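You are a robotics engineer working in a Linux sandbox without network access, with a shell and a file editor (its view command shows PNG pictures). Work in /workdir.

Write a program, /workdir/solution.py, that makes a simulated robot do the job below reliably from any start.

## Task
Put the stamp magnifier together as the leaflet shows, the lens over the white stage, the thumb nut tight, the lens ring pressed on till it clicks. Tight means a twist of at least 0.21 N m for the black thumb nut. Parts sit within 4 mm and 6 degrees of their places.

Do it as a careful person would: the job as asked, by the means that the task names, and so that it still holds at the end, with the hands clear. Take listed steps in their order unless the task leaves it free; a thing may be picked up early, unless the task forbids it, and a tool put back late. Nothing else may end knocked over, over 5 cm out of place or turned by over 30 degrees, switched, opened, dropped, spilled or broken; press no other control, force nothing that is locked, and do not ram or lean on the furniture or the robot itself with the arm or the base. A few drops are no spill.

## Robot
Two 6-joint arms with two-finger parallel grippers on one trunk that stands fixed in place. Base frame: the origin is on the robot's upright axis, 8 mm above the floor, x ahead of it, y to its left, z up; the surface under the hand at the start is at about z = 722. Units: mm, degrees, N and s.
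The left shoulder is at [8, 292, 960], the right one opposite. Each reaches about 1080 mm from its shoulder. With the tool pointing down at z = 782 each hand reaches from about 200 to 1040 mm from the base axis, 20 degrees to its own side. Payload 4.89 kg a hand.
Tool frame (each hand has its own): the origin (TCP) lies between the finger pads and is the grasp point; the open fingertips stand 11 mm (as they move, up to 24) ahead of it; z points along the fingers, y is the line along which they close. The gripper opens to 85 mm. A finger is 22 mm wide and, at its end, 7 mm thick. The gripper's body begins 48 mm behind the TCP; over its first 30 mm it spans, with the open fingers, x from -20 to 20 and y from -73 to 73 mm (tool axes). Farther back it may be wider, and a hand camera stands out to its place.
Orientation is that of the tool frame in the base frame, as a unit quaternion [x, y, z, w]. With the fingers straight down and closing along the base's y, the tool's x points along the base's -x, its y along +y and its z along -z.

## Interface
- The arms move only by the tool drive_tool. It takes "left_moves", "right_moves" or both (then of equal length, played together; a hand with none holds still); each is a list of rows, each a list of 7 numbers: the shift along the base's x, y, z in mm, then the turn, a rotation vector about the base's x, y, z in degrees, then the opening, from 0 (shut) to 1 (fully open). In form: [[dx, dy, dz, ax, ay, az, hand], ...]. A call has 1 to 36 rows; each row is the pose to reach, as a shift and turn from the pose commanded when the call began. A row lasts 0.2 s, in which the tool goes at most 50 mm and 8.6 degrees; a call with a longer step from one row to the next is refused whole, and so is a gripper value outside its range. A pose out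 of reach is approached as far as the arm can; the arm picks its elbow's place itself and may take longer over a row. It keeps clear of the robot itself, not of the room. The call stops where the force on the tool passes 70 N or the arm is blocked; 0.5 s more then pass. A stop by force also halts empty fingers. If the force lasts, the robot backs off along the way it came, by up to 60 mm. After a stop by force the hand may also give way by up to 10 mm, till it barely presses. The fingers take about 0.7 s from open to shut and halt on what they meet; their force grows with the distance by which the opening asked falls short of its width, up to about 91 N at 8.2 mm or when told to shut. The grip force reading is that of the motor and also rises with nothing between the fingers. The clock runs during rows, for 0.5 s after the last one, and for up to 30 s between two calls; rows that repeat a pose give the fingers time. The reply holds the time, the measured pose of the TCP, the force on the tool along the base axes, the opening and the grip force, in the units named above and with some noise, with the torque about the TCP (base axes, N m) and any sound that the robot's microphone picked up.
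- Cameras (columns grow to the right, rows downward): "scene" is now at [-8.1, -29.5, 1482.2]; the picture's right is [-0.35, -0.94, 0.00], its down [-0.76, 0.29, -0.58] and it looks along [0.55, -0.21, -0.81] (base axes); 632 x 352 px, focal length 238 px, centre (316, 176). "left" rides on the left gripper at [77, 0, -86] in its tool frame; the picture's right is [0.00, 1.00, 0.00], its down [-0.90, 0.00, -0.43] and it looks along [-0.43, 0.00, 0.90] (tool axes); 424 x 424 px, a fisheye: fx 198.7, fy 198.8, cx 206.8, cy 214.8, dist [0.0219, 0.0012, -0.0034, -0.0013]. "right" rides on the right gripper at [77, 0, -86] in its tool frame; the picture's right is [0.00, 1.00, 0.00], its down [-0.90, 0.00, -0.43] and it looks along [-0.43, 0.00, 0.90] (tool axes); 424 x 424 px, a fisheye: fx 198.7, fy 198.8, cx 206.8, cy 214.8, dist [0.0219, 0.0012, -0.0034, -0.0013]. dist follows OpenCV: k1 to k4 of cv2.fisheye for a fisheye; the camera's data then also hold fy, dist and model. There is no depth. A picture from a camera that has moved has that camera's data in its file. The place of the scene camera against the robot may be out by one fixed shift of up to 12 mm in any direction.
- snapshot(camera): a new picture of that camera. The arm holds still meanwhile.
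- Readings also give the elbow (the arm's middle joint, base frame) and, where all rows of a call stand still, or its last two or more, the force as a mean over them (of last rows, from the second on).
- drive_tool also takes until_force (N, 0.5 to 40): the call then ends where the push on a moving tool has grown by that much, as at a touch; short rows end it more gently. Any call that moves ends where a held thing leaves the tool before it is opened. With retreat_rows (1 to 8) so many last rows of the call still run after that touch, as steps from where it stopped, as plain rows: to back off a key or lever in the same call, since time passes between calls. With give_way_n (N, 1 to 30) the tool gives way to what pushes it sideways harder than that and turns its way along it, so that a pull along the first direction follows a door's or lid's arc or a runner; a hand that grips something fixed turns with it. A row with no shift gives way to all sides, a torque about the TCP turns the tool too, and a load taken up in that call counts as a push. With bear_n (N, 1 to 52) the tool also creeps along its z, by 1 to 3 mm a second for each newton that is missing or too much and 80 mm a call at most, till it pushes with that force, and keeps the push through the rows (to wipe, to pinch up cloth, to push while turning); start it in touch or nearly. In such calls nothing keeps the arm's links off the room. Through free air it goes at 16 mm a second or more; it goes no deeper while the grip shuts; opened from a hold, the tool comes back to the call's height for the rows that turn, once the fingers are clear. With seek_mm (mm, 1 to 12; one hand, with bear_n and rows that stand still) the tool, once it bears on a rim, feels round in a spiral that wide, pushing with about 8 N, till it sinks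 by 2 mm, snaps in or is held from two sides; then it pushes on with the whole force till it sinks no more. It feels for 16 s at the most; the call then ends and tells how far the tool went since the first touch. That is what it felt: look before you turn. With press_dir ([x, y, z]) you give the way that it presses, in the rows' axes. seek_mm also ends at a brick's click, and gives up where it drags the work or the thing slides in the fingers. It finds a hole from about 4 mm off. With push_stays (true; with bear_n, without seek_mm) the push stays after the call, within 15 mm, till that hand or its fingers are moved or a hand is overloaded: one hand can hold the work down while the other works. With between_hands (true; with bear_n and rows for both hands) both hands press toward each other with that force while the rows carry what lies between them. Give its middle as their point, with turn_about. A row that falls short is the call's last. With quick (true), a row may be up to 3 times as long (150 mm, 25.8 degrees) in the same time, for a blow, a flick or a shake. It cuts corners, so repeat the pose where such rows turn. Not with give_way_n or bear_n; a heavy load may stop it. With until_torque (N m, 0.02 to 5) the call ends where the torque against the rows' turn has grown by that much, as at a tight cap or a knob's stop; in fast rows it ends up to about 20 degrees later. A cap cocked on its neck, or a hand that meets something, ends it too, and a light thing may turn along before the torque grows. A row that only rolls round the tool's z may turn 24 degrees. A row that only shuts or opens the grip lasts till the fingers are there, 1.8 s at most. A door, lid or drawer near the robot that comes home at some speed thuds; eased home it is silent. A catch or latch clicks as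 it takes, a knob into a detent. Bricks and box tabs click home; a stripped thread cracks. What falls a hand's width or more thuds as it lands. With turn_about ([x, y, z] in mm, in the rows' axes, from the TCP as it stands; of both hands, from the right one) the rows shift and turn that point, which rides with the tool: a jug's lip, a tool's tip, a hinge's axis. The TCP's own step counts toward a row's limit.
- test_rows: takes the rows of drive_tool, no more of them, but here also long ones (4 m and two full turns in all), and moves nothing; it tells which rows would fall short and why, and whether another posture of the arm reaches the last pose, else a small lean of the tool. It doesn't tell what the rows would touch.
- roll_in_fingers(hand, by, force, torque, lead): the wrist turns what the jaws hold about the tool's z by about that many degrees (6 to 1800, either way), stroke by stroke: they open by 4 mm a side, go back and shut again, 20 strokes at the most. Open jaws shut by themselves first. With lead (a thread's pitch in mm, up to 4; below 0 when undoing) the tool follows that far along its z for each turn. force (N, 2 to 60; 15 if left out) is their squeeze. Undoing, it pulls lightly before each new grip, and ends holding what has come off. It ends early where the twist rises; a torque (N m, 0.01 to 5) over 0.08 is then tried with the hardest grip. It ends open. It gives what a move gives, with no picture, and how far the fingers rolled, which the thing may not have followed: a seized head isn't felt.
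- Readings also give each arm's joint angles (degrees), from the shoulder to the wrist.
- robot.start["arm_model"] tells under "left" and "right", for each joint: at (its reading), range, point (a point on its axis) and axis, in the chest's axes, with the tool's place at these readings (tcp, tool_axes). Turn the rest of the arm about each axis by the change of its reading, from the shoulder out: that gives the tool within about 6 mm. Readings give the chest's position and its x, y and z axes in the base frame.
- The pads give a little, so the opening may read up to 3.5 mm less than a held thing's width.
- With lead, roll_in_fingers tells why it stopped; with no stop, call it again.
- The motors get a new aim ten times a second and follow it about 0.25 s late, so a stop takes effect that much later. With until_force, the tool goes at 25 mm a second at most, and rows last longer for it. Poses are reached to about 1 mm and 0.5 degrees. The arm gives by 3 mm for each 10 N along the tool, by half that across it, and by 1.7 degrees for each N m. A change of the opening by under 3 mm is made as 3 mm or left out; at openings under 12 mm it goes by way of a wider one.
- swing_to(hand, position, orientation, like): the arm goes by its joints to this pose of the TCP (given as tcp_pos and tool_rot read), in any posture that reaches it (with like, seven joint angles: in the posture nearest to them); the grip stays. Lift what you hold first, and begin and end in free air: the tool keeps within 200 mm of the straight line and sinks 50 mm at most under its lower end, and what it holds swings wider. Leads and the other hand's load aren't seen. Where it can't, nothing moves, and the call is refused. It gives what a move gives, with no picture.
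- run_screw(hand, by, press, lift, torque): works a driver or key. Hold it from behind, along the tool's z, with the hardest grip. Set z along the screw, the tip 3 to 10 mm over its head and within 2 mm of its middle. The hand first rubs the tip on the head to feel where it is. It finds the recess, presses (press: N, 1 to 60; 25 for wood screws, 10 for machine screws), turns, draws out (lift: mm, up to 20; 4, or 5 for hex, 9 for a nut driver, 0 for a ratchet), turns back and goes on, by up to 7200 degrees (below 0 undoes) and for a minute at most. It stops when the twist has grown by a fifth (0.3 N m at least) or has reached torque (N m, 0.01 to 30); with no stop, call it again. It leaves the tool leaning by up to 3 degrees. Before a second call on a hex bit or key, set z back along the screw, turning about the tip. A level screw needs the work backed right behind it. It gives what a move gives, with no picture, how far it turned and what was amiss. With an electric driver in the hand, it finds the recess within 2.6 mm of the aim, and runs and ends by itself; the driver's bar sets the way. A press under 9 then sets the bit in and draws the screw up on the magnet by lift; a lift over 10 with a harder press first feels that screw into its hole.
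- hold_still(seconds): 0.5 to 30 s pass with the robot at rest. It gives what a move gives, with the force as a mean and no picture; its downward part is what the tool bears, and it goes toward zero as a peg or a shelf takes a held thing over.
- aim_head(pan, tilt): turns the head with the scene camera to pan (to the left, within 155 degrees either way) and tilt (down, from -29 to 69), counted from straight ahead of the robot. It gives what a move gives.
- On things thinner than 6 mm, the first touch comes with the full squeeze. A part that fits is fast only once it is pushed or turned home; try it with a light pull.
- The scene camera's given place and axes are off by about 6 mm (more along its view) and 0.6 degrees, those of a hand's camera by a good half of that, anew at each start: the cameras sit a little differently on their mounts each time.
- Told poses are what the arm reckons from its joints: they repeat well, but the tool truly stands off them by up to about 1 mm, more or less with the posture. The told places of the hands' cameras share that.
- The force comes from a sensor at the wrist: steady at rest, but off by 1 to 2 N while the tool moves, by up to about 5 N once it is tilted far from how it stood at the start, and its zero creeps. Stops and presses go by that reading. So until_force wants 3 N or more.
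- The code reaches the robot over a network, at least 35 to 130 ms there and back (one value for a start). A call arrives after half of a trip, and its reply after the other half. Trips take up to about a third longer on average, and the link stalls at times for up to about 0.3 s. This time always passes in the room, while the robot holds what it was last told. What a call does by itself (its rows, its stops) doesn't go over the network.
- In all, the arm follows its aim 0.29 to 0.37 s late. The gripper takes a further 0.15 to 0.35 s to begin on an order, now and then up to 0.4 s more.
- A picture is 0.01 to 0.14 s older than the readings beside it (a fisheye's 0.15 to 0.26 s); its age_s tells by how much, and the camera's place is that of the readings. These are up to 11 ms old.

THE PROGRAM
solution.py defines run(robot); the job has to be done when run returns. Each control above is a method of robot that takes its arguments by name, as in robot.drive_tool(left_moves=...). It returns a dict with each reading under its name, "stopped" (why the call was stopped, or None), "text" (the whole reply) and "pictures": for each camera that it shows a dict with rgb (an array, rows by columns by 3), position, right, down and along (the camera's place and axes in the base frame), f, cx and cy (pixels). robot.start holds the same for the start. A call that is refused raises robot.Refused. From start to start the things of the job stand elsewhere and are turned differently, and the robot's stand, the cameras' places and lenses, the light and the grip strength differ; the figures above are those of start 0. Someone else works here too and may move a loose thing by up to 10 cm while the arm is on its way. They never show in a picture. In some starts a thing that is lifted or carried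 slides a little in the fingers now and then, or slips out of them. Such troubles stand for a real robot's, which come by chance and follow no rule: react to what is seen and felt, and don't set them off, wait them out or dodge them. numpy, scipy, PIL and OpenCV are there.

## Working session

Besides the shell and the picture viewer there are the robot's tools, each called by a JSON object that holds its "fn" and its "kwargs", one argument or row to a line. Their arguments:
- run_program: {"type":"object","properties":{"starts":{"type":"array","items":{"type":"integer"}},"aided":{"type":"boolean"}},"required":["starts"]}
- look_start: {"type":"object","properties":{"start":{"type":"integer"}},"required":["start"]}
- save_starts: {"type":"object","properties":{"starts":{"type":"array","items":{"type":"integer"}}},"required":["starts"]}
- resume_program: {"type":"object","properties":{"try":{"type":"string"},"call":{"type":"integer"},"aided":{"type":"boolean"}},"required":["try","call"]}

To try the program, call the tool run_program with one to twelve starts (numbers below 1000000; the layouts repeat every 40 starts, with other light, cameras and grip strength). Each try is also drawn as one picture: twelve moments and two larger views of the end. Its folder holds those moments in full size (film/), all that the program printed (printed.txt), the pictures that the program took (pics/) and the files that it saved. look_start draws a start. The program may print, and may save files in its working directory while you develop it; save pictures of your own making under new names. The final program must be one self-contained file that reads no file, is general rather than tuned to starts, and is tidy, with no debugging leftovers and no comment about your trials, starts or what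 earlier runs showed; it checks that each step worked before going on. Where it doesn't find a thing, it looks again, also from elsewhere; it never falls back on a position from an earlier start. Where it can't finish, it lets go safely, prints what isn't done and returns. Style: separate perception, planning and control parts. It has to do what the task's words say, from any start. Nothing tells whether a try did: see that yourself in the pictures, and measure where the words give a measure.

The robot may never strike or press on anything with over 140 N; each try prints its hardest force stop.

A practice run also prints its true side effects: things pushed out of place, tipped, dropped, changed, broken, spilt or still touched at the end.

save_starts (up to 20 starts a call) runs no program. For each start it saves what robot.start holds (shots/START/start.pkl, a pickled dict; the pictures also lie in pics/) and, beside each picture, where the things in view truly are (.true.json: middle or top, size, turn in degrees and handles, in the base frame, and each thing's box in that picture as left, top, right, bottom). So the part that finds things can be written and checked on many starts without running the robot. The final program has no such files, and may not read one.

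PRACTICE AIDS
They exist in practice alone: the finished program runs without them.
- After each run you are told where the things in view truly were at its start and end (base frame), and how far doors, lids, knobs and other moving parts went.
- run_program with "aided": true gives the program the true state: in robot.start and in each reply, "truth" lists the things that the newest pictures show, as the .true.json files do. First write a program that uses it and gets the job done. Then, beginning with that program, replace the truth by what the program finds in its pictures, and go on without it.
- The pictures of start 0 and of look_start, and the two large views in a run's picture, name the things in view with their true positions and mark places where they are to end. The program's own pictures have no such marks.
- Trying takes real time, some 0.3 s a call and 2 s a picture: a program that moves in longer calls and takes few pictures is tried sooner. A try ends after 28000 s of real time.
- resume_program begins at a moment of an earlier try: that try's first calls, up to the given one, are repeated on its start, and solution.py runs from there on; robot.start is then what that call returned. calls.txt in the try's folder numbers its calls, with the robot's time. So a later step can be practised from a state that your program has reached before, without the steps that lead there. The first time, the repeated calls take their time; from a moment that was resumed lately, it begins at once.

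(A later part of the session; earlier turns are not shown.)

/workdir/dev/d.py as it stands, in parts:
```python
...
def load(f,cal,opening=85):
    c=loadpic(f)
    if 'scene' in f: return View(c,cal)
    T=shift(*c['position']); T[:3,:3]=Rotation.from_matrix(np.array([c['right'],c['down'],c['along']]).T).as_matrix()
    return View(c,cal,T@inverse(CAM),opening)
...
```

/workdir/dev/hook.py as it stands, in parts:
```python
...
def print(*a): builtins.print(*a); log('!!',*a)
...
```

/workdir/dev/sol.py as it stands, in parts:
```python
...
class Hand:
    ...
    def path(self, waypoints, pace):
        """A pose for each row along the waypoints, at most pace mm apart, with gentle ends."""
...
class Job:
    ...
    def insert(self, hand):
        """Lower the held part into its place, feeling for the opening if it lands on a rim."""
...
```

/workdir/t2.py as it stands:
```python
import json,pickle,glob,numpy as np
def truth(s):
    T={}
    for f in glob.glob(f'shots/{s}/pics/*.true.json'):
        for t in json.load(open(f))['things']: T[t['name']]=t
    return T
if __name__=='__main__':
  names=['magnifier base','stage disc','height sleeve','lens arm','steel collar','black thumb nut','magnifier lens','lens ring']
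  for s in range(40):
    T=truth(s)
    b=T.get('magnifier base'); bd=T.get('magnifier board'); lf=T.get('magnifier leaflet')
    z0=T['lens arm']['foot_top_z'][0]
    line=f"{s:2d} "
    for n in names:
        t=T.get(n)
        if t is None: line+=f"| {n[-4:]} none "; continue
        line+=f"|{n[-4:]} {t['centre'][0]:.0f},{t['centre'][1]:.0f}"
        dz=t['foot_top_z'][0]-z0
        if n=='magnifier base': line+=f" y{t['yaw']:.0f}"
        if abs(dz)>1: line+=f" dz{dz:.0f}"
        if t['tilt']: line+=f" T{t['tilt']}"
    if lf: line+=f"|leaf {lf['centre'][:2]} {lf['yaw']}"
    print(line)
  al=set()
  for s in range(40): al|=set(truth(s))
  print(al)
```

```bash
cd /workdir && cat dev/d.py | head -60; cat > /tmp/q.py <<'E'
import sys,pickle,glob
sys.path.insert(0,'dev')
import numpy as np
for r in ['023_start32','023_start26','020_start18','020_start6','016_start34','014_start34','014_start11','023_start21','023_start31']:
    try: R=pickle.load(open(f'runs/{r}/rec.pkl','rb'))
    except Exception as e: print(r,e); continue
    print('==',r); last=None
    for x in R:
        t=x['truth']; s=[(n[-5:],np.round(t[n]['centre'],0).tolist(),{k:t[n][k] for k in t[n] if k in('yaw','turn','turned')}) for n in ('magnifier base','magnifier board') if n in t]
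        if s!=last: print(x['n'],x['kind'],x.get('part'),s); last=s
E
python3 /tmp/q.py | cut -c1-220
```

```text
import sys,glob,json,pickle,time,numpy as np,cv2
sys.path[:0]=['/workdir','/workdir/dev']
from PIL import Image
from sol import *
import sol
from t2 import truth
np.set_printoptions(precision=2,suppress=True,linewidth=170)
CAM=np.eye(4); CAM[:3,:3]=Rotation.from_matrix(np.array([[0,1,0],[-.9025,0,-.4306],[-.4306,0,.9025]]).T).as_matrix(); CAM[:3,3]=77,0,-86
def loadpic(f):
    c=json.load(open(f[:-3]+'json')); c['rgb']=np.array(Image.open(f).convert('RGB')); c['file']=f; return c
def load(f,cal,opening=85):
    c=loadpic(f)
    if 'scene' in f: return View(c,cal)
    T=shift(*c['position']); T[:3,:3]=Rotation.from_matrix(np.array([c['right'],c['down'],c['along']]).T).as_matrix()
    return View(c,cal,T@inverse(CAM),opening)
def true_bench(T):
    b=T['magnifier base']; return shift(*b['centre'][:2],b['foot_top_z'][0])@turn(z=b['yaw']+90)
def err(A,B):
    D=inverse(B)@A; return np.r_[D[:3,3],rotation_vector(D)]
def draw(v,items,size=424,box=None,pad=10,mask=False):
    P=[]
    for shape,pose in items:
        _,px,n,ok=(i[0] for i in v.trace(shape,(inverse(v.pose)@pose)[None]))
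        ok=ok>0
        if ok.any(): d,w=v.match(px[ok],n[ok],1.5); P+=list(zip(px[ok],d,w))
    if box is None or not P: lo=np.zeros(2);h=424
    elif box=='fit': px=np.array([p[0] for p in P]); h=(px.max(0)-px.min(0)).max()+2*pad; lo=(px.max(0)+px.min(0)-h)/2
    else: lo=np.array(box[:2],float); h=box[2]
    k=size/h; M=np.array([[k,0,-lo[0]*k],[0,k,-lo[1]*k]]); rgb=((v.rgb/255.)**.7*255).astype(np.uint8)
    if mask: rgb[v.clear==0,2]=160
    im=cv2.warpAffine(rgb,M,(size,size),flags=cv2.INTER_CUBIC)
    for p,dd,ww in P:
        q=(p-lo)*k; cv2.circle(im,(int(round(q[0])),int(round(q[1]))),1 if k>1.5 else 0,(0,255,0) if ww>.3 and abs(dd)<.8 else (255,0,0),-1)
    return im
def label(im,t): cv2.putText(im,t,(2,11),cv2.FONT_HERSHEY_SIMPLEX,.4,(255,255,0),1); return im
def sheet(ims,cols,out='pics/a.png'):
    while len(ims)%cols: ims.append(ims[0]*0)
    Image.fromarray(np.vstack([np.hstack(ims[i:i+cols]) for i in range(0,len(ims),cols)])).save(out)
def pin(cal,z):
    d=z-cal.bench[2,3]; cal.bench=shift(z=d)@cal.bench; cal.mount=inverse(CAM)@shift(z=-d)@CAM@cal.mount
def ds008(s):
    C=pickle.load(open('dev/cal.pkl','rb')); T=truth(s); f=sorted(glob.glob(f'runs/008_start{s}/pics/*.png'))[3:]; V={}
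    for side in ('left','right'):
        cal,sc=C[s,side]; pin(cal,true_bench(T)[2,3]); V[side]=[load(x,cal) for x in f if side in x]
    P=[eval(l[l.index('{'):]) for l in open(f'runs/008_start{s}/printed.txt') if l.startswith('PIC')]
    return T,Kit(sc),V,cal.bench,list(zip(V['left'][5:]+V['right'][5:],P))
def tcentre(K,f): return carry(f.pose,np.array([[0,-29.5*K.scale*(f.part.name=='lens arm'),f.part.height/2]]))[0]
def recs(run,kinds=None):
    R=pickle.load(open(f'{run}/rec.pkl','rb')); F=sorted(glob.glob(f'{run}/pics/*.png'),key=lambda f:int(f.split('/')[-1].split('_')[0]))[3:]
    for r in R:
        if kinds and r['kind'] not in kinds: continue
        r['K']=Kit(r['scale']); r['run']=run
        r['V']=lambda r=r:[load(F[i],Calibration(*c),op) for i,op,c in r['views']]
        r['P']={p.name:p for p in r['K'].parts}.get(r.get('part')); r['bench']=r['views'][0][2][0]
        yield r
def surveys(pats,maxk=2):
    """(tag, kit, views, truth-in-bench) of whole-area surveys, with the touched calibration."""
    for pat in pats:
        for run in sorted(glob.glob('runs/'+pat)):
            if '008_' in run:
== 023_start32
39 detect None [(' base', [561.0, -36.0, 791.0], {'yaw': -88.0}), ('board', [603.0, -35.0, 740.0], {'yaw': -88.0})]
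161 home black thumb nut [(' base', [562.0, -37.0, 791.0], {'yaw': -91.0}), ('board', [603.0, -35.0, 740.0], {'yaw': -88.0})]
== 023_start26
39 detect None [(' base', [565.0, 84.0, 798.0], {'yaw': -88.0}), ('board', [609.0, 85.0, 744.0], {'yaw': -88.0})]
170 home black thumb nut [(' base', [562.0, 83.0, 798.0], {'yaw': -92.0}), ('board', [609.0, 85.0, 744.0], {'yaw': -89.0})]
== 020_start18
39 detect None [(' base', [564.0, 17.0, 787.0], {'yaw': -89.0}), ('board', [606.0, 18.0, 736.0], {'yaw': -89.0})]
199 home black thumb nut [(' base', [567.0, 18.0, 787.0], {'yaw': -95.0}), ('board', [606.0, 18.0, 736.0], {'yaw': -89.0})]
208 home black thumb nut [(' base', [567.0, 18.0, 787.0], {'yaw': -96.0}), ('board', [606.0, 18.0, 736.0], {'yaw': -89.0})]
== 020_start6
39 detect None [(' base', [693.0, -78.0, 803.0], {'yaw': -105.0}), ('board', [736.0, -89.0, 748.0], {'yaw': -105.0})]
187 home black thumb nut [(' base', [692.0, -79.0, 803.0], {'yaw': -108.0}), ('board', [736.0, -89.0, 748.0], {'yaw': -105.0})]
197 home black thumb nut [(' base', [693.0, -79.0, 803.0], {'yaw': -108.0}), ('board', [736.0, -89.0, 748.0], {'yaw': -105.0})]
016_start34 [Errno 2] No such file or directory: 'runs/016_start34/rec.pkl'
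== 014_start34
26 detect None [(' base', [590.0, 174.0, 799.0], {'yaw': -85.0}), ('board', [632.0, 178.0, 747.0], {'yaw': -85.0})]
162 sits lens arm [(' base', [590.0, 175.0, 799.0], {'yaw': -85.0}), ('board', [632.0, 178.0, 747.0], {'yaw': -85.0})]
223 sits black thumb nut [(' base', [596.0, 168.0, 799.0], {'yaw': -92.0}), ('board', [632.0, 178.0, 747.0], {'yaw': -85.0})]
== 014_start11
26 detect None [(' base', [829.0, 28.0, 791.0], {'yaw': -101.0}), ('board', [871.0, 20.0, 738.0], {'yaw': -101.0})]
190 inspect lens arm [(' base', [826.0, 27.0, 791.0], {'yaw': -102.0}), ('board', [871.0, 19.0, 738.0], {'yaw': -101.0})]
323 sits magnifier lens [(' base', [822.0, 24.0, 791.0], {'yaw': -102.0}), ('board', [867.0, 17.0, 738.0], {'yaw': -101.0})]
== 023_start21
39 detect None [(' base', [645.0, 129.0, 786.0], {'yaw': -87.0}), ('board', [687.0, 131.0, 734.0], {'yaw': -87.0})]
169 home black thumb nut [(' base', [644.0, 129.0, 786.0], {'yaw': -88.0}), ('board', [687.0, 131.0, 734.0], {'yaw': -87.0})]
== 023_start31
39 detect None [(' base', [576.0, 191.0, 790.0], {'yaw': -77.0}), ('board', [620.0, 201.0, 735.0], {'yaw': -77.0})]
129 home steel collar [(' base', [576.0, 190.0, 790.0], {'yaw': -78.0}), ('board', [620.0, 201.0, 735.0], {'yaw': -77.0})]
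167 home black thumb nut [(' base', [577.0, 189.0, 790.0], {'yaw': -78.0}), ('board', [621.0, 201.0, 735.0], {'yaw': -77.0})]
227 home lens ring [(' base', [577.0, 190.0, 790.0], {'yaw': -78.0}), ('board', [621.0, 201.0, 735.0], {'yaw': -77.0})]
```

```bash
cd /workdir && cat src/20_models.py src/30_perception.py
```

```text
# ==================================================================================================
# Models
# ==================================================================================================

EDGE_SPACING = 3.5      # between the sampled points of an edge
GRAZE = 0.4             # a sight line may cut this deep into a solid and still pass


def slab(start, step, low, high):
    """The stretch of the lines start + t * step that lies between two bounds."""
    step = np.where(abs(step) < 1e-9, 1e-9, step)
    first, second = (low - start) / step, (high - start) / step
    return np.minimum(first, second), np.maximum(first, second)


def line_samples(start, end, size):
    """Points and tangents along straight edges of the given size."""
    count = int(np.clip(size / EDGE_SPACING, 2, 60))
    share = ((np.arange(count) + 1) / (count + 1))[:, None]
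    points = start[..., None, :] + share * (end - start)[..., None, :]
    return np.concatenate(np.broadcast_arrays(points, unit(end - start)[..., None, :]), -1)


class Tube:
    """An upright hollow cylinder; a full one if its bore radius is 0."""

    def __init__(self, bore, radius, bottom, top, x=0.0, y=0.0):
        self.bore, self.radius, self.bottom, self.top = bore, radius, bottom, top
        self.axis = np.array([x, y, 0.0])

    def shifted(self, x, y, z):
        return Tube(self.bore, self.radius, self.bottom + z, self.top + z, *self.axis[:2] + (x, y))

    def circle(self, radius, height, spacing):
        angle = np.linspace(0, 2 * np.pi, max(10, int(2 * np.pi * radius / spacing)), False)
        cos, sin, zero = np.cos(angle), np.sin(angle), 0 * angle
        return np.c_[self.axis + np.c_[radius * cos, radius * sin, zero + height], -sin, cos, zero]

    def creases(self, spacing=EDGE_SPACING):
        return np.vstack([self.circle(radius, height, spacing)
                          for radius in (self.radius, self.bore) if radius
                          for height in (self.bottom, self.top)])

    def outlines(self, eyes):
        """The two sides of the cylinder as each of the eyes sees them."""
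        offset = eyes[:, :2] - self.axis[:2]
        bearing = np.arctan2(offset[:, 1], offset[:, 0])
        spread = np.arccos(self.radius / np.maximum(length(offset), self.radius))
        sides = [self.axis + self.radius * np.c_[np.cos(angle), np.sin(angle), 0 * angle]
                 for angle in (bearing - spread, bearing + spread)]
        return [line_samples(side + self.bottom * UP, side + self.top * UP, self.top - self.bottom)
                for side in sides]

    def skin(self, spacing):
        heights = np.linspace(self.bottom, self.top, 3 + int((self.top - self.bottom) / spacing))
        rings = [(self.radius, height) for height in heights]
        rings += [((self.bore + self.radius) / 2, height) for height in (self.bottom, self.top)]
        return np.vstack([self.circle(*ring, spacing)[:, :3] for ring in rings])

    def distance(self, points):
        radial = length(points[..., :2] - self.axis[:2])
        across = radial - self.radius
        if self.bore:
            across = np.maximum(across, self.bore - radial)
        along = np.maximum(self.bottom - points[..., 2], points[..., 2] - self.top)
        return np.where(np.minimum(across, along) > 0, np.hypot(across, along),
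                        np.maximum(across, along))

    def blocks(self, points, sight):
        """Whether the solid lies on the lines from the points to points + sight."""
        start, step = points[..., :2] - self.axis[:2], sight[..., :2]
        square = length(step) ** 2 + 1e-9
        nearest = -np.einsum("...i,...i", start, step) / square
        miss = length(start) ** 2 - nearest ** 2 * square
        enter, leave = slab(points[..., 2], sight[..., 2], self.bottom + GRAZE, self.top - GRAZE)
        chord = np.sqrt(np.maximum((self.radius - GRAZE) ** 2 - miss, 0) / square)
        enter = np.maximum(np.maximum(enter, nearest - chord), 0)
        leave = np.minimum(np.minimum(leave, nearest + chord), 1)
        chord = np.sqrt(np.maximum((self.bore + GRAZE) ** 2 - miss, 0) / square)
        return (enter < leave) & ((enter < nearest - chord) | (leave > nearest + chord))


class Box:
    """A block along the axes."""

    def __init__(self, x0, x1, y0, y1, z0, z1):
        self.low, self.high = np.sort(np.array([[x0, y0, z0], [x1, y1, z1]], float), 0)
        self.corners = grid(*zip(self.low, self.high)).reshape(-1, 3)

    def shifted(self, *offset):
        return Box(*np.c_[self.low + offset, self.high + offset].ravel())

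    def creases(self):
        return np.vstack([line_samples(start, end, length(end - start))
                          for start, end in itertools.combinations(self.corners, 2)
                          if np.count_nonzero(start != end) == 1])

    def outlines(self, eyes):
        return []

    def skin(self, spacing):
        points = grid(*[np.linspace(low, high, 2 + int((high - low) / spacing))
                        for low, high in zip(self.low, self.high)]).reshape(-1, 3)
        return points[self.distance(points) > -1e-6]

    def distance(self, points):
        beyond = np.maximum(self.low - points, points - self.high)
        deepest = np.maximum(np.maximum(beyond[..., 0], beyond[..., 1]), beyond[..., 2])
        return length(np.maximum(beyond, 0)) + np.minimum(deepest, 0)

    def blocks(self, points, sight):
        enter, leave = slab(points, sight, self.low + GRAZE, self.high - GRAZE)
        return np.maximum(enter.max(-1), 0) < np.minimum(leave.min(-1), 1)


class Shape:
    """A union of solids."""

    def __init__(self, *solids):
        self.solids = solids
        self.creases = np.vstack([solid.creases() for solid in solids])

    def edges(self, eyes):
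        """For each eye, the points and tangents of all edges, whether hidden or not."""
        edges = [np.broadcast_to(self.creases, (len(eyes), *self.creases.shape))]
        edges += [outline for solid in self.solids for outline in solid.outlines(eyes)]
        return np.split(np.concatenate(edges, 1), 2, -1)

    def hides(self, points, eyes):
        sight = eyes[..., None, :] - points
        return np.any([solid.blocks(points, sight) for solid in self.solids], 0)

    def distance(self, points):
        return np.min([solid.distance(points) for solid in self.solids], 0)

    def prominence(self, points, tangents, eyes):
        """How much each edge point counts when it is looked for in a picture."""
        return np.ones(points.shape[:-1])


class Part(Shape):
    """A loose part. Its frame has z along its axis, 0 at its foot; its first solid is gripped."""

    def __init__(self, name, finish, solids, home, entry, slack, cover, reversible=False, run=0.0):
        super().__init__(*solids)
        self.name, self.finish, self.body = name, finish, solids[0]
        self.home = home                # its pose in the finished magnifier
        self.entry = entry              # how far over its home it first meets what takes it
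        self.slack = slack              # from how far over its home it finds the way by itself
        self.cover = cover              # how much of its foot the fingers must leave free
        self.reversible = reversible    # whether either end may be up
        self.run = run                  # how far over its home it stays till it is screwed down
        self.round = isinstance(self.body, Tube)
        self.skin = np.vstack([solid.skin(5) for solid in solids])
        self.height = self.skin[:, 2].max()
        self.grip_depth = self.height - cover
        self.radius = self.skin[:, 1].max()
        self.middle = self.height / 2 * UP
        self.grip_point = self.middle if self.round else self.body.high * [0, 1, 0.5] - [0, 18, 0]
        self.hull = Shape(*[Tube(0, solid.radius, solid.bottom, solid.top)
                            if isinstance(solid, Tube) else solid for solid in solids])

    def centre(self, pose):
        return carry(pose, self.middle[None])[0]

    def outward(self, points, tangents, eyes):
        """For edge points on the outline the way out of it, and 0 for all others."""
        sight = unit(points - eyes[:, None])
        across, behind = unit(np.cross(sight, tangents)), points + 200 * sight
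        inside = [1.0 * self.hull.hides(behind + 1.2 * side * across, eyes) for side in (-1, 1)]
        return across * (inside[0] - inside[1])[..., None]

    def prominence(self, points, tangents, eyes):
        if self.finish != "black":
            return super().prominence(points, tangents, eyes)
        return 0.3 + 0.7 * length(self.outward(points, tangents, eyes))


class Kit:
    """The magnifier kit. Its proportions are fixed; its scale has to be measured."""

    def __init__(self, scale):
        def tube(*sizes):
            return Tube(*np.multiply(sizes, scale))

        def box(*sizes):
            return Box(*np.multiply(sizes, scale))

        def part(name, finish, solids, y, z, entry, slack, cover, **traits):
            return Part(name, finish, solids, shift(0, y * scale, z * scale), entry * scale,
                        slack * scale, cover * scale, **traits)

        seat, post = 32.0, -40.0
        self.scale = scale
        self.board = box(-80, 170, -310, 310, -14, 0)
        self.plate = box(-54, 54, -82, 82, 4, 13.5)
        fixed = (self.board, self.plate, tube(25.5, 30.5, 13.5, 19.5, 0, seat),
                 box(-5, 5, post - 5, post + 5, 13.5, 85), tube(0, 3.8, 85, 111, 0, post))
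        self.landmarks = Shape(*fixed)
        self.bench = Shape(*fixed, tube(0, 5, 0, 14, -20.5, 224.7))
        self.table_height = self.board.low[2]
        self.disc = part("stage disc", "enamel", [tube(20, 24, 0, 15), tube(0, 20.5, 0, 15)],
                         seat, 13.8, entry=6, slack=4.5, cover=7)
        self.sleeve = part("height sleeve", "black", [tube(7.3, 10.8, 0, 60)],
                           post, 13.8, entry=97, slack=17, cover=36, reversible=True)
        self.arm = part("lens arm", "brass",
                        [box(-10.7, 10.7, -85, -23, 0, 14), tube(22.3, 25.8, 0, 20),
                         tube(17.6, 22.8, 0, 13.5), box(-5.2, 5.2, -77.2, -66.8, 0, 14)],
                        seat, 73.8, entry=37, slack=7, cover=1.5)
        self.collar = part("steel collar", "steel", [tube(4.3, 11, 0, 9)],
                           post, 86.5, entry=25, slack=6, cover=2, reversible=True)
        self.nut = part("black thumb nut", "black", [tube(4, 14, 5, 15), tube(4, 8.6, 0, 5.5)],
                        post, 95, entry=16, slack=13.7, cover=5, run=7.5)
        self.lens = part("magnifier lens", "glass", [tube(18.7, 22, 0, 14)],
                         seat, 86.5, entry=7, slack=5, cover=8, reversible=True)
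        self.ring = part("lens ring", "steel", [tube(26.3, 29.5, 0, 17), tube(18.3, 29, 14, 17)],
                         seat, 87, entry=14, slack=9, cover=4)
        self.parts = (self.disc, self.sleeve, self.arm, self.collar, self.nut, self.lens, self.ring)

    def assembly(self, parts):
        """The board and the base with these parts in their places."""
        return Shape(*self.landmarks.solids, *[solid.shifted(*part.home[:3, 3])
                                               for part in parts for solid in part.solids])

    def ground(self, places):
        """The height of what carries a thing at these places: base plate, board or table."""
        def over(box):
            return np.all((places[..., :2] > box.low[:2]) & (places[..., :2] < box.high[:2]), -1)

        return np.select([over(self.plate), over(self.board)], [self.plate.high[2], 0.0],
                         self.table_height)

    def over_ground(self, points):
        """The distance of points from the table, the board and the base plate."""
        return np.min([points[..., 2] - self.table_height, self.board.distance(points),
                       self.plate.distance(points)], 0)


FULL_OPENING = 85.0
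PAD_HALF_WIDTH = 11.0
CAMERA_ON_TOOL = np.array([77.0, 0.0, -86.0])
DOWN = turn(y=180)      # the tool pointing down, with its camera toward the robot


def fingertip(opening):
    """How far the fingertips stand ahead of the TCP; the fingers swing on parallel links."""
    return np.sqrt(57.15 ** 2 - (opening / 2 - 5) ** 2) - 32.1


def finger_boxes(opening):
    """Blocks round the fingers and their links, in the tool frame."""
    tip, pad = fingertip(opening), opening / 2
    boxes = [Box(-20, 20, -70, 70, -90, -64)]
    for side in (-1, 1):
        boxes += [Box(-11, 11, side * pad, side * (pad + 8), tip - 21, tip),
                  Box(-12, 12, side * pad, side * (pad + 17), tip - 39, tip - 21),
                  Box(-19, 19, side * pad, side * (pad + 31), tip - 55, tip - 39),
                  Box(-19, 19, side * pad / 1.5, side * min(pad + 45, 73), -64, tip - 55)]
    return boxes
# ==================================================================================================
# Perception
# ==================================================================================================

OPPONENT = np.float32([[0.3, 0.55, 0.15], [1, -1, 0], [0.35, 0.35, -0.7]])
FISHEYE_RADIUS = 220    # pixels of the image circle that are of use
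USUAL_SCALE = 0.96


@dataclass
class Calibration:
    """What one arm has measured: where the bench stands, and how its camera really sits."""
    bench: np.ndarray   # the bench frame in the robot's base frame
    mount: np.ndarray   # the true camera frame in the told one

    def lift(self, height, view):
        """Raise the bench, and with it the camera as it stood for this view."""
        self.bench = shift(z=height) @ self.bench
        self.mount = inverse(view.told) @ shift(z=height) @ view.told @ self.mount


class View:
    """A picture with its camera. A hand camera also needs the tool's pose and opening."""

    def __init__(self, picture, calibration, tool=None, opening=FULL_OPENING):
        self.picture, self.calibration = picture, calibration
        axes = np.array([picture[name] for name in ("right", "down", "along")]).T
        self.told = shift(*picture["position"])
        self.told[:3, :3] = Rotation.from_matrix(axes).as_matrix()
        self.rgb = np.float32(picture["rgb"])
        self.clear = np.ones(self.rgb.shape[:2], np.uint8)
        if tool is not None:
            self.mask_hand(inverse(self.told @ calibration.mount) @ tool, opening)
        colour = self.rgb @ OPPONENT.T
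        colour = np.dstack([cv2.GaussianBlur(colour[..., 0], (0, 0), 0.6),
                            cv2.GaussianBlur(colour[..., 1:], (0, 0), 1.0)])
        level = cv2.GaussianBlur(colour[..., 0], (0, 0), 6)[..., None] + 25
        self.slope_x = cv2.Sobel(colour, -1, 1, 0) / (8 * level)
        self.slope_y = cv2.Sobel(colour, -1, 0, 1) / (8 * level)
        xx, yy = (self.slope_x ** 2).sum(-1), (self.slope_y ** 2).sum(-1)
        xy = (self.slope_x * self.slope_y).sum(-1)
        self.grain = float(5 * np.median((xx + yy)[self.clear > 0]) + 0.015 ** 2)
        # Per pixel: the doubled direction of the edge through it, and how sure that edge is.
        self.edge_map = np.dstack([xx - yy, 2 * xy, xx + yy]) / (xx + yy + self.grain)[..., None]

    def mask_hand(self, tool_in_camera, opening):
        self.clear[:] = 0
        centre = round(self.picture["cx"]), round(self.picture["cy"])
        cv2.circle(self.clear, centre, FISHEYE_RADIUS, 1, -1)
        for box in finger_boxes(opening):
            outline = cv2.convexHull(np.int32(self.pixels(carry(tool_in_camera, box.skin(12)))))
            cv2.fillConvexPoly(self.clear, outline, 0)
        self.clear = cv2.erode(self.clear, np.ones((5, 5), np.uint8), borderValue=0)

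    @property
    def pose(self):
        return inverse(self.calibration.bench) @ self.told @ self.calibration.mount

    def tones(self):
        """Per pixel: brightness, redness and yellowness, as logarithms against the board's felt."""
        pixels = self.project(Kit(USUAL_SCALE).board.skin(20) * [0.9, 0.9, 0])
        felt = sample(self.rgb, pixels)[self.shows(pixels)]
        felt = np.median(felt if len(felt) > 20 else self.rgb[self.clear > 0], 0)
        red, green, blue = cv2.split(np.log((cv2.GaussianBlur(self.rgb, (0, 0), 0.6) + 4)
                                            / (felt + 4)))
        return np.dstack([green, red - green, green - blue])

    def blackness(self):
        """Per pixel: how much it looks like black plastic, whose gloss is bluer than the felt."""
        brightness, redness, yellowness = cv2.split(self.tones)
        return ramp(brightness + 2.5 * abs(redness) + 1.8 * yellowness.clip(-0.3, 0), -0.3, -0.75)

    def pixels(self, points):
        """Where points of the camera's frame show in the picture."""
        lens = self.picture
        if lens.get("model") == "fisheye":
            radial = length(points[..., :2]) + 1e-9
            angle = np.arctan2(radial, points[..., 2])
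            gain = angle * np.polyval([*lens["dist"][::-1], 1], angle ** 2) / radial
        else:
            gain = 1 / np.maximum(points[..., 2], 1)
        focal = np.array([lens["f"], lens.get("fy", lens["f"])])
        return points[..., :2] * gain[..., None] * focal + [lens["cx"], lens["cy"]]

    def project(self, points):
        return self.pixels(carry(inverse(self.pose), points))

    def shows(self, pixels):
        return sample(self.clear, pixels, cv2.INTER_NEAREST) > 0

    def trace(self, shape, in_camera):
        """A shape's edges for a stack of poses: points, pixels, normals, weights (0 if hidden)."""
        eyes = inverse(in_camera)[:, :3, 3]
        points, tangents = shape.edges(eyes)
        pixels = self.pixels(carry(in_camera, points))
        along = self.pixels(carry(in_camera, points + 0.1 * tangents)) - pixels
        side_on = length(np.cross(tangents, unit(eyes[:, None] - points))) > 0.25
        in_sight = side_on & self.shows(pixels) & ~shape.hides(points, eyes)
        return (points, pixels, unit(along)[..., ::-1] * [-1, 1],
                in_sight * shape.prominence(points, tangents, eyes))

    def match(self, pixels, normals, reach):
        """For each model point, the way along its normal to the best edge, and its quality."""
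        steps = np.arange(-reach - 0.5, reach + 0.51, 0.25)
        line = pixels[:, None] + steps[:, None] * normals[:, None]
        slope_x = sample(self.slope_x, line, cv2.INTER_CUBIC)
        slope_y = sample(self.slope_y, line, cv2.INTER_CUBIC)
        across = slope_x * normals[:, 0, None, None] + slope_y * normals[:, 1, None, None]
        across = cv2.GaussianBlur((across ** 2).sum(-1), (5, 1), 1.2)
        total = cv2.GaussianBlur((slope_x ** 2 + slope_y ** 2).sum(-1), (5, 1), 1.2)[:, 1:-1]
        before, here, after, steps = across[:, :-2], across[:, 1:-1], across[:, 2:], steps[1:-1]
        quality = np.clip((4 * here - 3 * total) / (total + self.grain), 0, 1)
        quality *= (here > before) & (here >= after)
        choice = np.argmax(quality * here ** 0.25 * np.exp(-(steps / reach) ** 2), 1)
        best = np.arange(len(choice)), choice
        fine = (before - after)[best] / (2 * (before - 2 * here + after)[best] - 1e-12)
        return steps[choice] + 0.25 * np.clip(fine, -1, 1), quality[best]


def sample(image, pixels, method=cv2.INTER_LINEAR):
    """The image's values at an array of pixels."""
    rows = np.float32(pixels).reshape(-1, pixels.shape[-2], 2)
    return cv2.remap(image, rows, None, method).reshape(pixels.shape[:-1] + image.shape[2:])


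def all_round(weights, normals, groups):
    """The sum of the weights of edge points, less where a group's edges all run the same way."""
    x, y = normals.T
    terms = 1, x * x - y * y, 2 * x * y
    total, *doubled = (np.bincount(groups, weights * term) for term in terms)
    return np.sqrt(np.maximum(total ** 2 - np.hypot(*doubled) ** 2, 0)).sum()


def fit_edges(shape, views, in_camera, spread, reaches, occluders=()):
    """Adjust some values, 0 at first, until a shape's edges lie on those of the pictures.

    in_camera(view, values) is the shape's pose in a camera's frame, spread tells how far each value
    is expected to be off, and each reach (in pixels) makes one round of matching. Returns the
    values and the share of the edges in sight that was met.
    """
    spread = np.array(spread, float)
    values, share = np.zeros(len(spread)), 0.0
    for reach in reaches:
        rows = []
        for index, view in enumerate(views):
            pose = in_camera(view, values)
            points, pixels, normals, counts = (item[0] for item in view.trace(shape, pose[None]))
            in_sight = counts > 0
            for other, other_pose in occluders:
                camera = inverse(other_pose) @ view.pose
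                in_sight &= ~other.hides(carry(camera @ pose, points), camera[:3, 3])
            if not in_sight.any():
                continue
            points, pixels, normals = points[in_sight], pixels[in_sight], normals[in_sight]
            nudged = np.array([in_camera(view, values + step) for step in np.diag(spread) * 1e-3])
            effect = ((view.pixels(carry(nudged, points)) - pixels) * normals).sum(-1).T / 1e-3
            rows.append((effect, *view.match(pixels, normals, reach), counts[in_sight], normals,
                         np.full(len(points), index)))
        if not rows:
            break
        effect, gap, quality, counts, normals, owner = map(np.concatenate, zip(*rows))
        quality = quality * counts
        step = np.zeros(len(spread))
        for _ in range(5):
            weight = 2 * quality / (1 + ((gap - effect @ step) / (0.3 * reach)) ** 2)
            step = np.linalg.solve(effect.T @ (effect * weight[:, None]) + np.eye(len(spread)),
                                   effect.T @ (weight * gap) - values / spread)
        values = values + step * spread
        met = quality * np.exp(-0.5 * (gap - effect @ step) ** 2)
        share = all_round(met, normals, owner) / (all_round(counts, normals, owner) + 5)
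    return values, share


# ---- The bench -----------------------------------------------------------------------------------

def spot_bench(views, height):
    """Look for a green plate on a pale board on brown wood, at about this height.

    Returns the bench frame in the robot's base frame, good to a centimetre or two.
    """
    kit, cell = Kit(USUAL_SCALE), 5.0
    floor = grid(np.arange(150, 1250, cell), np.arange(-850, 850, cell), [height])[:, :, 0]
    maps = []
    for view in views:
        pixels = view.pixels(carry(inverse(view.told), floor))
        colour, seen = np.log(sample(view.rgb, pixels) + 8), np.float32(view.shows(pixels))
        maps.append(np.dstack([colour[..., 0] - colour[..., 1], colour[..., 1], seen])
                    * seen[..., None])
    offsets = grid(*[np.arange(-72, 73) * cell] * 2, [0])[:, :, 0]
    best = -np.inf, None
    for yaw in range(-30, 31, 3):
        local = carry(turn(z=-yaw), offsets)[..., :2]
        plate, board = (np.maximum(box.low[:2] - local, local - box.high[:2]).max(-1)
                        for box in (kit.plate, kit.board))
        zones = (plate < 0, (plate > 0) & (plate < 22), (board < 0) & (board > -22),
                 (board > 0) & (board < 22))
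        score = 0
        for layers in maps:
            sums = [cv2.filter2D(layers, -1, np.float32(zone / zone.sum()),
                                 borderType=cv2.BORDER_CONSTANT) for zone in zones]
            green, near, rim, wood = (item[..., :2] / (item[..., 2:] + 1e-3) for item in sums)
            contrasts = np.dstack([near - green, (wood - rim) * [1, -1]])
            seen = np.min([item[..., 2] for item in sums], 0).clip(0)
            score = score + seen * contrasts.clip(0).prod(-1) ** 0.25
        if score.max() > best[0]:
            best = score.max(), shift(*floor.reshape(-1, 3)[score.argmax()]) @ turn(z=yaw)
    return best[1]


def calibrate(calibration, views, scale, reaches, place, mount=(1e-3, 1e-3), size=1e-6):
    """Fit the board and the base to one hand's views, and update its calibration.

    place (sideways, height, yaw), mount (shift, turn) and size tell how far these may be off.
    Returns the kit's scale and the share of the edges that was met.
    """
    def bench(values):
        return calibration.bench @ shift(*values[:3]) @ turn(z=values[3])

    def camera(values):
        return calibration.mount @ shift(*values[4:7]) @ turn(*values[7:10])

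    def in_camera(view, values):
        stretch = np.diag([1 + values[10]] * 3 + [1])
        return inverse(view.told @ camera(values)) @ bench(values) @ stretch

    spread = [place[0], *place, *np.repeat(mount, 3), size]
    values, share = fit_edges(Kit(scale).landmarks, views, in_camera, spread, reaches)
    calibration.bench, calibration.mount = bench(values), camera(values)
    return scale * (1 + values[10]), share


def bench_drift(assembly, views):
    """How the board has slid on the table since it was measured, and the share of edges met."""
    def fit(yaw, reaches):
        def drift(values):
            return shift(*values[:2]) @ turn(z=yaw + values[2])

        values, share = fit_edges(assembly, views, lambda view, v: inverse(view.pose) @ drift(v),
                                  [8, 8, 3], reaches)
        return drift(values), share

    return max((fit(yaw, (20, 12, 8, 5, 3, 2, 1.5)[first:])
                for yaw in (0, -3, 3, -7, 7) for first in (0, 2, 4)), key=lambda found: found[1])
```

```bash
cd /workdir; cat > /tmp/q.py <<'E'
import sys,pickle,glob
import numpy as np
names=['stage disc','height sleeve','lens arm','steel collar','black thumb nut','magnifier lens','lens ring','magnifier base','magnifier board','magnifier leaflet']
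n=0
for f in sorted(glob.glob('runs/0*/rec.pkl')):
    R=pickle.load(open(f,'rb')); n+=1
    first={};picked=set();out=[]
    for x in R:
        for k in names:
            t=x['truth'].get(k)
            if t and k not in picked:
                c=np.array(t['centre'])
                if k in first and np.linalg.norm(c-first[k])>12: out.append((x['n'],x['kind'],x.get('part'),k,(c-first[k]).round().tolist()))
                first[k]=c
        if x['kind']=='pick': picked.add(x['part'])
    if out: print(f.split('/')[1],out)
print(n)
E
python3 /tmp/q.py | cut -c1-260; cat src/35_parts.py; cat src/10_geometry.py | head -30
```

```text
013_start2 [(260, 'inspect', 'magnifier lens', 'magnifier lens', [4.0, -70.0, 0.0])]
015_start1 [(157, 'inspect', 'black thumb nut', 'black thumb nut', [-49.0, -26.0, 0.0])]
015_start33 [(205, 'inspect', 'magnifier lens', 'magnifier lens', [-8.0, 93.0, 0.0])]
016_start11 [(127, 'inspect', 'steel collar', 'steel collar', [-92.0, 37.0, 0.0])]
017_start10 [(292, 'inspect', 'height sleeve', 'lens arm', [34.0, -21.0, 0.0]), (302, 'hold', 'height sleeve', 'lens arm', [-6.0, -30.0, 122.0]), (311, 'home', 'height sleeve', 'lens arm', [2.0, 39.0, -123.0]), (331, 'hold', 'height sleeve', 'lens arm', [0.0, 
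020_start12 [(132, 'inspect', 'black thumb nut', 'black thumb nut', [73.0, 6.0, 0.0])]
020_start13 [(181, 'inspect', 'magnifier lens', 'magnifier lens', [-55.0, -69.0, 0.0])]
020_start14 [(65, 'inspect', 'height sleeve', 'height sleeve', [24.0, -78.0, 0.0])]
020_start18 [(213, 'inspect', 'magnifier lens', 'magnifier lens', [-13.0, 86.0, 0.0])]
020_start5 [(44, 'inspect', 'stage disc', 'stage disc', [66.0, -31.0, 0.0])]
020_start6 [(44, 'inspect', 'stage disc', 'stage disc', [-14.0, -60.0, 0.0])]
023_start26 [(44, 'inspect', 'stage disc', 'stage disc', [53.0, -13.0, 0.0])]
023_start30 [(108, 'inspect', 'height sleeve', 'magnifier lens', [-6.0, -75.0, 0.0])]
46
# ---- The parts -----------------------------------------------------------------------------------

WORK_AREA = Box(-340, 215, -460, 460, 0, 1)
LEANS = (12, 25, 40, 55, 72, 90)
FLAT = 5.0              # a part that leans less than this lies on a face or on its side
SURE, FAIR, LIKELY = 0.42, 0.31, 0.24       # scores of a sighting


@dataclass
class Sighting:
    """A part's pose, and how well the pictures bear it out (0 to 1)."""
    part: Part
    pose: np.ndarray
    score: float

    @property
    def centre(self):
        return self.part.centre(self.pose)

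    def distance(self, points):
        return self.part.hull.distance(carry(inverse(self.pose), np.atleast_2d(points)))

    def at_home(self):
        """Whether the part is in its place; the nut counts once it sits on its thread."""
        offset = self.centre - self.part.centre(self.part.home)
        turned = tilt_of(self.pose) if self.part.round else length(rotation_vector(self.pose))
        return length(offset[:2]) < 3 and -3 < offset[2] < 3.5 + self.part.run and turned < 7

    def overlaps(self, other):
        return min(self.distance(other.centre)[0], other.distance(self.centre)[0],
                   self.distance(carry(other.pose, other.part.skin)).min() + 5) < 0


def best_of(sightings):
    return max(sightings, key=lambda sighting: sighting.score, default=None)


def attitudes(part, upright):
    """A stack of the turns in which a part may lie."""
    if not part.round:
        return np.array([turn(z=yaw) @ turn(y=roll) for roll in ([0] if upright else [0, 180])
                         for yaw in range(0, 360, 6)])
    tilts = [0] if upright else [0, *LEANS]
    if not (upright or part.reversible):
        tilts += [180 - tilt for tilt in tilts[:-1]]
    step = 12 if part.height > 2 * part.radius else 20
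    return np.array([turn(z=yaw) @ turn(y=tilt) for tilt in tilts for yaw in
                     np.linspace(0, 360, 1 + int(360 * np.sin(np.radians(tilt)) / step), False)])


def lies_flat(pose):
    return abs((tilt_of(pose) + 45) % 90 - 45) < FLAT


def levelled(kit, sighting):
    """The sighting set exactly upright on its ground, if it nearly is."""
    part, pose, centre = sighting.part, sighting.pose, sighting.centre
    if tilt_of(pose) < (FLAT if part.round else 2.5):
        centre[2] = kit.ground(centre) + part.height / 2
        if abs(centre[2] - sighting.centre[2]) < 2.5:
            pose = turn_onto(pose[:3, 2], UP) @ pose
            pose = shift(*centre - part.centre(pose)) @ pose
    return Sighting(part, pose, sighting.score)


def finish_match(part, pose, views):
    """How well the colours at a pose suit the part's finish, from 0 to 1."""
    def tones(view):
        eye = (inverse(pose) @ view.pose)[:3, 3]
        from_above = eye[2] > part.height / 2
        face = grid([-1, 0, 1], [-1, 0, 1], [0]).reshape(-1, 3) * part.radius / 3
        found = []
        for points in (part.skin, face + part.height * from_above * UP):
            pixels = view.project(carry(pose, points))
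            shown = view.shows(pixels) & ~part.hull.hides(points, eye)
            found.append(sample(view.tones, pixels)[shown if shown.any() else ~shown])
        return (np.percentile(found[0][:, 0], 20), *np.median(found[0][:, 1:], 0),
                np.median(found[1][:, 0]))

    darkest, redness, yellowness, face = np.mean([tones(view) for view in views], 0)
    grey = ramp(abs(redness), 0.35, 0.18) * ramp(yellowness, 0.45, 0.2)
    dark = grey * ramp(darkest, -0.25, -0.65)
    white_up = ramp(face, -0.35, 0) if tilt_of(pose) < 65 else 0.8
    return {"black": dark,
            "glass": dark * (1 - 0.7 * ramp(face, -0.2, 0.15)),
            "enamel": grey * ramp(darkest, -0.1, -0.5) * white_up,
            "steel": ramp(max(2 * abs(redness), yellowness), 0.6, 0.35) * ramp(darkest, 0.1, -0.2),
            "brass": ramp(yellowness, 0.05, 0.2)}[part.finish]


def plausibility(kit, part, pose):
    """Less than 1 for a pose that is unusual, cuts into the bench or leans on nothing."""
    skin = carry(pose, part.skin)
    gaps = kit.bench.distance(skin)
    propped = gaps[skin[:, 2] > skin[:, 2].min() + 4].min() < 2.5
    if tilt_of(pose) < FLAT or part.finish == "black" and lies_flat(pose):
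        usual = 1.0
    else:
        usual = 0.95 if propped else 0.85 if lies_flat(pose) else 0.75
    return usual * (0.5 + 0.5 * ramp(gaps.min(), -6, -2)) * ramp(part.centre(pose)[0], 260, 190)


def refine(kit, part, pose, views, spread, occluders=(), reaches=(3, 2, 1.5)):
    """Fit a part that is roughly known; spread is its doubt in shift and turn, six values."""
    pivot = shift(*part.centre(pose))
    local = inverse(pivot) @ pose

    def moved(values):
        return pivot @ shift(*values[:3]) @ turn(*values[3:]) @ local

    cameras = {view: inverse(view.pose) for view in views}
    values, share = fit_edges(part, views, lambda view, v: cameras[view] @ moved(v), spread,
                              reaches, [(kit.bench, np.eye(4)), *occluders])
    return Sighting(part, moved(values), share)


def scan(kit, part, turns, place, radius, views):
    """For each turn, the resting pose near a place that the pictures agree with most, and how."""
    offsets = grid(*[np.arange(-radius, radius + 0.1, 1.5)] * 2, [0]).reshape(-1, 3)
    places = offsets[length(offsets) <= radius] + [place[0], place[1], 0]
    turns = turns @ shift(*-part.middle)
    skin = carry(turns, part.skin)
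    drop = skin[..., 2].min(1)
    foot = (skin[..., 2] < drop[:, None] + 0.3)[..., None]
    contact = (skin * foot).sum(1) / foot.sum(1)
    centres = places + (kit.ground(places + contact[:, None]) - drop[:, None])[..., None] * UP
    poses = turns.copy()
    poses[:, :3, 3] += centres.mean(1)
    votes, totals = np.zeros(centres.shape[:2]), np.full(len(turns), 5.0)
    for view in views:
        in_camera = inverse(view.pose) @ poses
        points, pixels, normals, weights = view.trace(part, in_camera)
        x, y = np.moveaxis(normals, -1, 0)
        doubled = np.dstack([x * x - y * y, 2 * x * y, 0 * x])
        cues = [(view.edge_map, pixels, weights[..., None] * doubled)]
        if part.finish == "black":
            eyes = inverse(in_camera)[:, :3, 3]
            outward = part.outward(*part.edges(eyes), eyes)
            outline = (length(outward) * (weights > 0))[..., None]
            for inward in (-1, 1):
                beside = view.pixels(carry(in_camera, points - 2 * inward * outward))
                cues.append((view.blackness[..., None], beside, inward * outline))
        moves = np.float32(view.project(centres) - view.project(centres.mean(1, keepdims=True)))
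        for (image, spots, factors), index in itertools.product(cues, range(len(turns))):
            used = factors[index].any(1)
            if used.any():
                found = sample(image, np.float32(spots[index, used]) + moves[index, :, None])
                votes[index] += np.tensordot(found, np.float32(factors[index, used]))
        totals += weights.sum(1)
    best = votes.argmax(1)
    poses = np.array([shift(*centres[index, best[index]]) for index in range(len(turns))]) @ turns
    return poses, votes.max(1) / totals


def best_views(views, place, count=3):
    """The views that show a place best: from near and from above."""
    around = place + grid([-12, 12], [-12, 12], [5]).reshape(-1, 3)

    def worth(view):
        sight = view.pose[:3, 3] - place
        return view.shows(view.project(around)).mean() * sight[2] / length(sight) ** 2

    views = sorted(views, key=worth, reverse=True)[:count]
    return [view for view in views if worth(view) > 0.2 * worth(views[0])]


def examine(kit, part, place, radius, views, upright=False, tries=3):
    """The pose near a place in which a part fits the views best."""
    poses, votes = scan(kit, part, attitudes(part, upright), place, radius, views)
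    order = np.argsort(-votes)
    flats = {round(poses[index, 2, 2]): index for index in order[::-1]
             if lies_flat(poses[index]) and votes[index] > 0.6 * votes.max()}
    sightings = []
    for index in {*order[:tries], *flats.values()}:
        lean = 0.3 if lies_flat(poses[index]) else 8
        found = refine(kit, part, poses[index], views, [3, 3, 0.3, lean, lean, 8])
        found.score *= plausibility(kit, part, found.pose) * finish_match(part, found.pose, views)
        sightings.append(found)
    return best_of(sightings)


def droops(part):
    """The ways in which a part may hang, in its own frame: its cup tips the lens arm."""
    if part.round:
        return [np.eye(4)]
    pivot = shift(*part.grip_point)
    return [pivot @ turn(x=-angle) @ inverse(pivot) for angle in (0, 6, 12)]


def examine_home(kit, part, views):
    """The pose in its place, or perched over that, in which a part fits the views best."""
    others = [(other, other.home) for other in kit.parts[:kit.parts.index(part)]]
    sightings = [refine(kit, part, shift(z=rise) @ part.home @ droop, views,
                        [1.5, 1.5, 1.5, 4, 4, 4], others)
                 for rise in np.arange(0, part.entry + 3, 3) for droop in droops(part)]
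    if part is kit.arm:
        return best_of(sightings)
    top = part.skin[part.skin[:, 2] > part.height - 0.1] * [0.97, 0.97, 1]
    for sighting in sightings:
        sighting.score *= 1 if sighting.at_home() else 0.8
        if part is kit.disc:
            sighting.score *= finish_match(part, sighting.pose, views)
        else:       # the bare brass arm has edges like those of the parts that go on it
            yellowness = [sample(view.tones, view.project(carry(sighting.pose, top)))[:, 2]
                          for view in views]
            sighting.score *= ramp(np.median(yellowness), 0.45, 0.25)
    return best_of(sightings)


def examine_hold(part, held, tool, view):
    """The pose in the tool frame of a held part, which may have slid down between the fingers."""
    pivot, camera = shift(z=18), inverse(view.pose) @ tool

    def fit(slide, droop):
        def moved(values):
            return (pivot @ shift(*values[:3]) @ turn(y=values[3]) @ inverse(pivot)
                    @ shift(z=slide) @ held @ droop)

        values, share = fit_edges(part, [view], lambda _, values: camera @ moved(values),
                                  [0.8, 0.5, 3, 5], (5, 3, 2, 1.5))
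        return Sighting(part, moved(values), share * (0.85 if slide else 1))

    return best_of(fit(slide, droop) for slide in np.arange(0, part.grip_depth, 3)
                   for droop in droops(part))


def find_spots(kit, views):
    """Places that are black or where edges of many directions gather, the likeliest first."""
    floor = grid(*[np.arange(low, high, 2) for low, high in zip(WORK_AREA.low, WORK_AREA.high)])
    floor = floor[:, :, 0] + (kit.ground(floor[:, :, 0])[..., None] + 10) * UP

    def gather(image, cells):
        disc = cv2.getStructuringElement(cv2.MORPH_ELLIPSE, (cells, cells))
        return cv2.filter2D(image, -1, np.float32(disc) / cells / 10)

    totals, weights = np.zeros((3, *floor.shape[:2])), 0.05
    for view in views:
        unknown = np.float32(view.clear)
        _, pixels, _, counts = view.trace(kit.bench, inverse(view.pose)[None])
        for x, y in np.rint(pixels[counts > 0]).astype(int):
            cv2.circle(unknown, (x, y), 3, 0, -1)
        strong = view.edge_map * (view.edge_map[..., 2] ** 3 * unknown)[..., None]
        pixels = view.project(floor)
        shown = view.shows(pixels)
        edges = sample(cv2.GaussianBlur(strong, (0, 0), 1), pixels)
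        cues = [mean[..., 2] - length(mean[..., :2])
                for mean in (gather(edges, 15), gather(edges, 31))]
        cues.append(0.4 * gather(sample(view.blackness, pixels) * shown, 11))
        weight = shown * unit(view.pose[:3, 3] - floor)[..., 2] ** 4
        totals, weights = totals + weight * cues, weights + weight
    peaks = []
    for cue in totals / weights:
        cue = cv2.GaussianBlur(cue, (0, 0), 2)
        top = (cue == cv2.dilate(cue, np.ones((13, 13)))) & (cue > 0.04)
        peaks += zip(cue[top], floor[top])
    spots = []
    for _, place in sorted(peaks, key=lambda peak: -peak[0]):
        if all(length(place - spot) > 7 for spot in spots):
            spots.append(place)
    return spots


def detect(kit, parts, views, known=(), spot_limit=36):
    """Sightings of the parts, the best first; no two of them, nor a known one, share a place."""
    spots = [(spot, best_views(views, spot)) for spot in find_spots(kit, views)]
    spots = [(spot, seen_in) for spot, seen_in in spots if len(seen_in) > 1][:spot_limit]
    found, kept = [], []
    for upright in (True, False):
        sure = [sighting for sighting in kept if sighting.score > SURE]
        wanted = [part for part in parts if all(part is not other.part for other in sure)]
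        for spot, seen_in in spots:
            if all(other.distance(spot) > 5 for other in (*sure, *known)):
                found += [examine(kit, part, spot, max(12, part.height / 3), seen_in, upright, 2)
                          for part in wanted]
        kept = []
        for sighting in sorted(found, key=lambda sighting: -sighting.score):
            if sighting.score > LIKELY / 2 and not any(map(sighting.overlaps, (*kept, *known))):
                kept.append(sighting)
    return kept
"""Assemble the stamp magnifier with a two-armed robot.

The program has five parts: models of the kit and of the hand, perception, planning, control and
the job itself. Lengths are in mm and angles in degrees; a pose is a 4 x 4 matrix. Unless said
otherwise, poses are in the bench frame: its origin lies on the board under the middle of the
magnifier's base, x points away from the robot, y from the post to the seat and z up.
"""

import contextlib
import functools
import itertools
from dataclasses import dataclass

import cv2
import numpy as np
from numpy.lib.stride_tricks import sliding_window_view
from scipy.spatial.transform import Rotation


# ==================================================================================================
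# Geometry
# ==================================================================================================

UP = np.array([0.0, 0.0, 1.0])


def shift(x=0.0, y=0.0, z=0.0):
    pose = np.eye(4)
    pose[:3, 3] = x, y, z
    return pose
```

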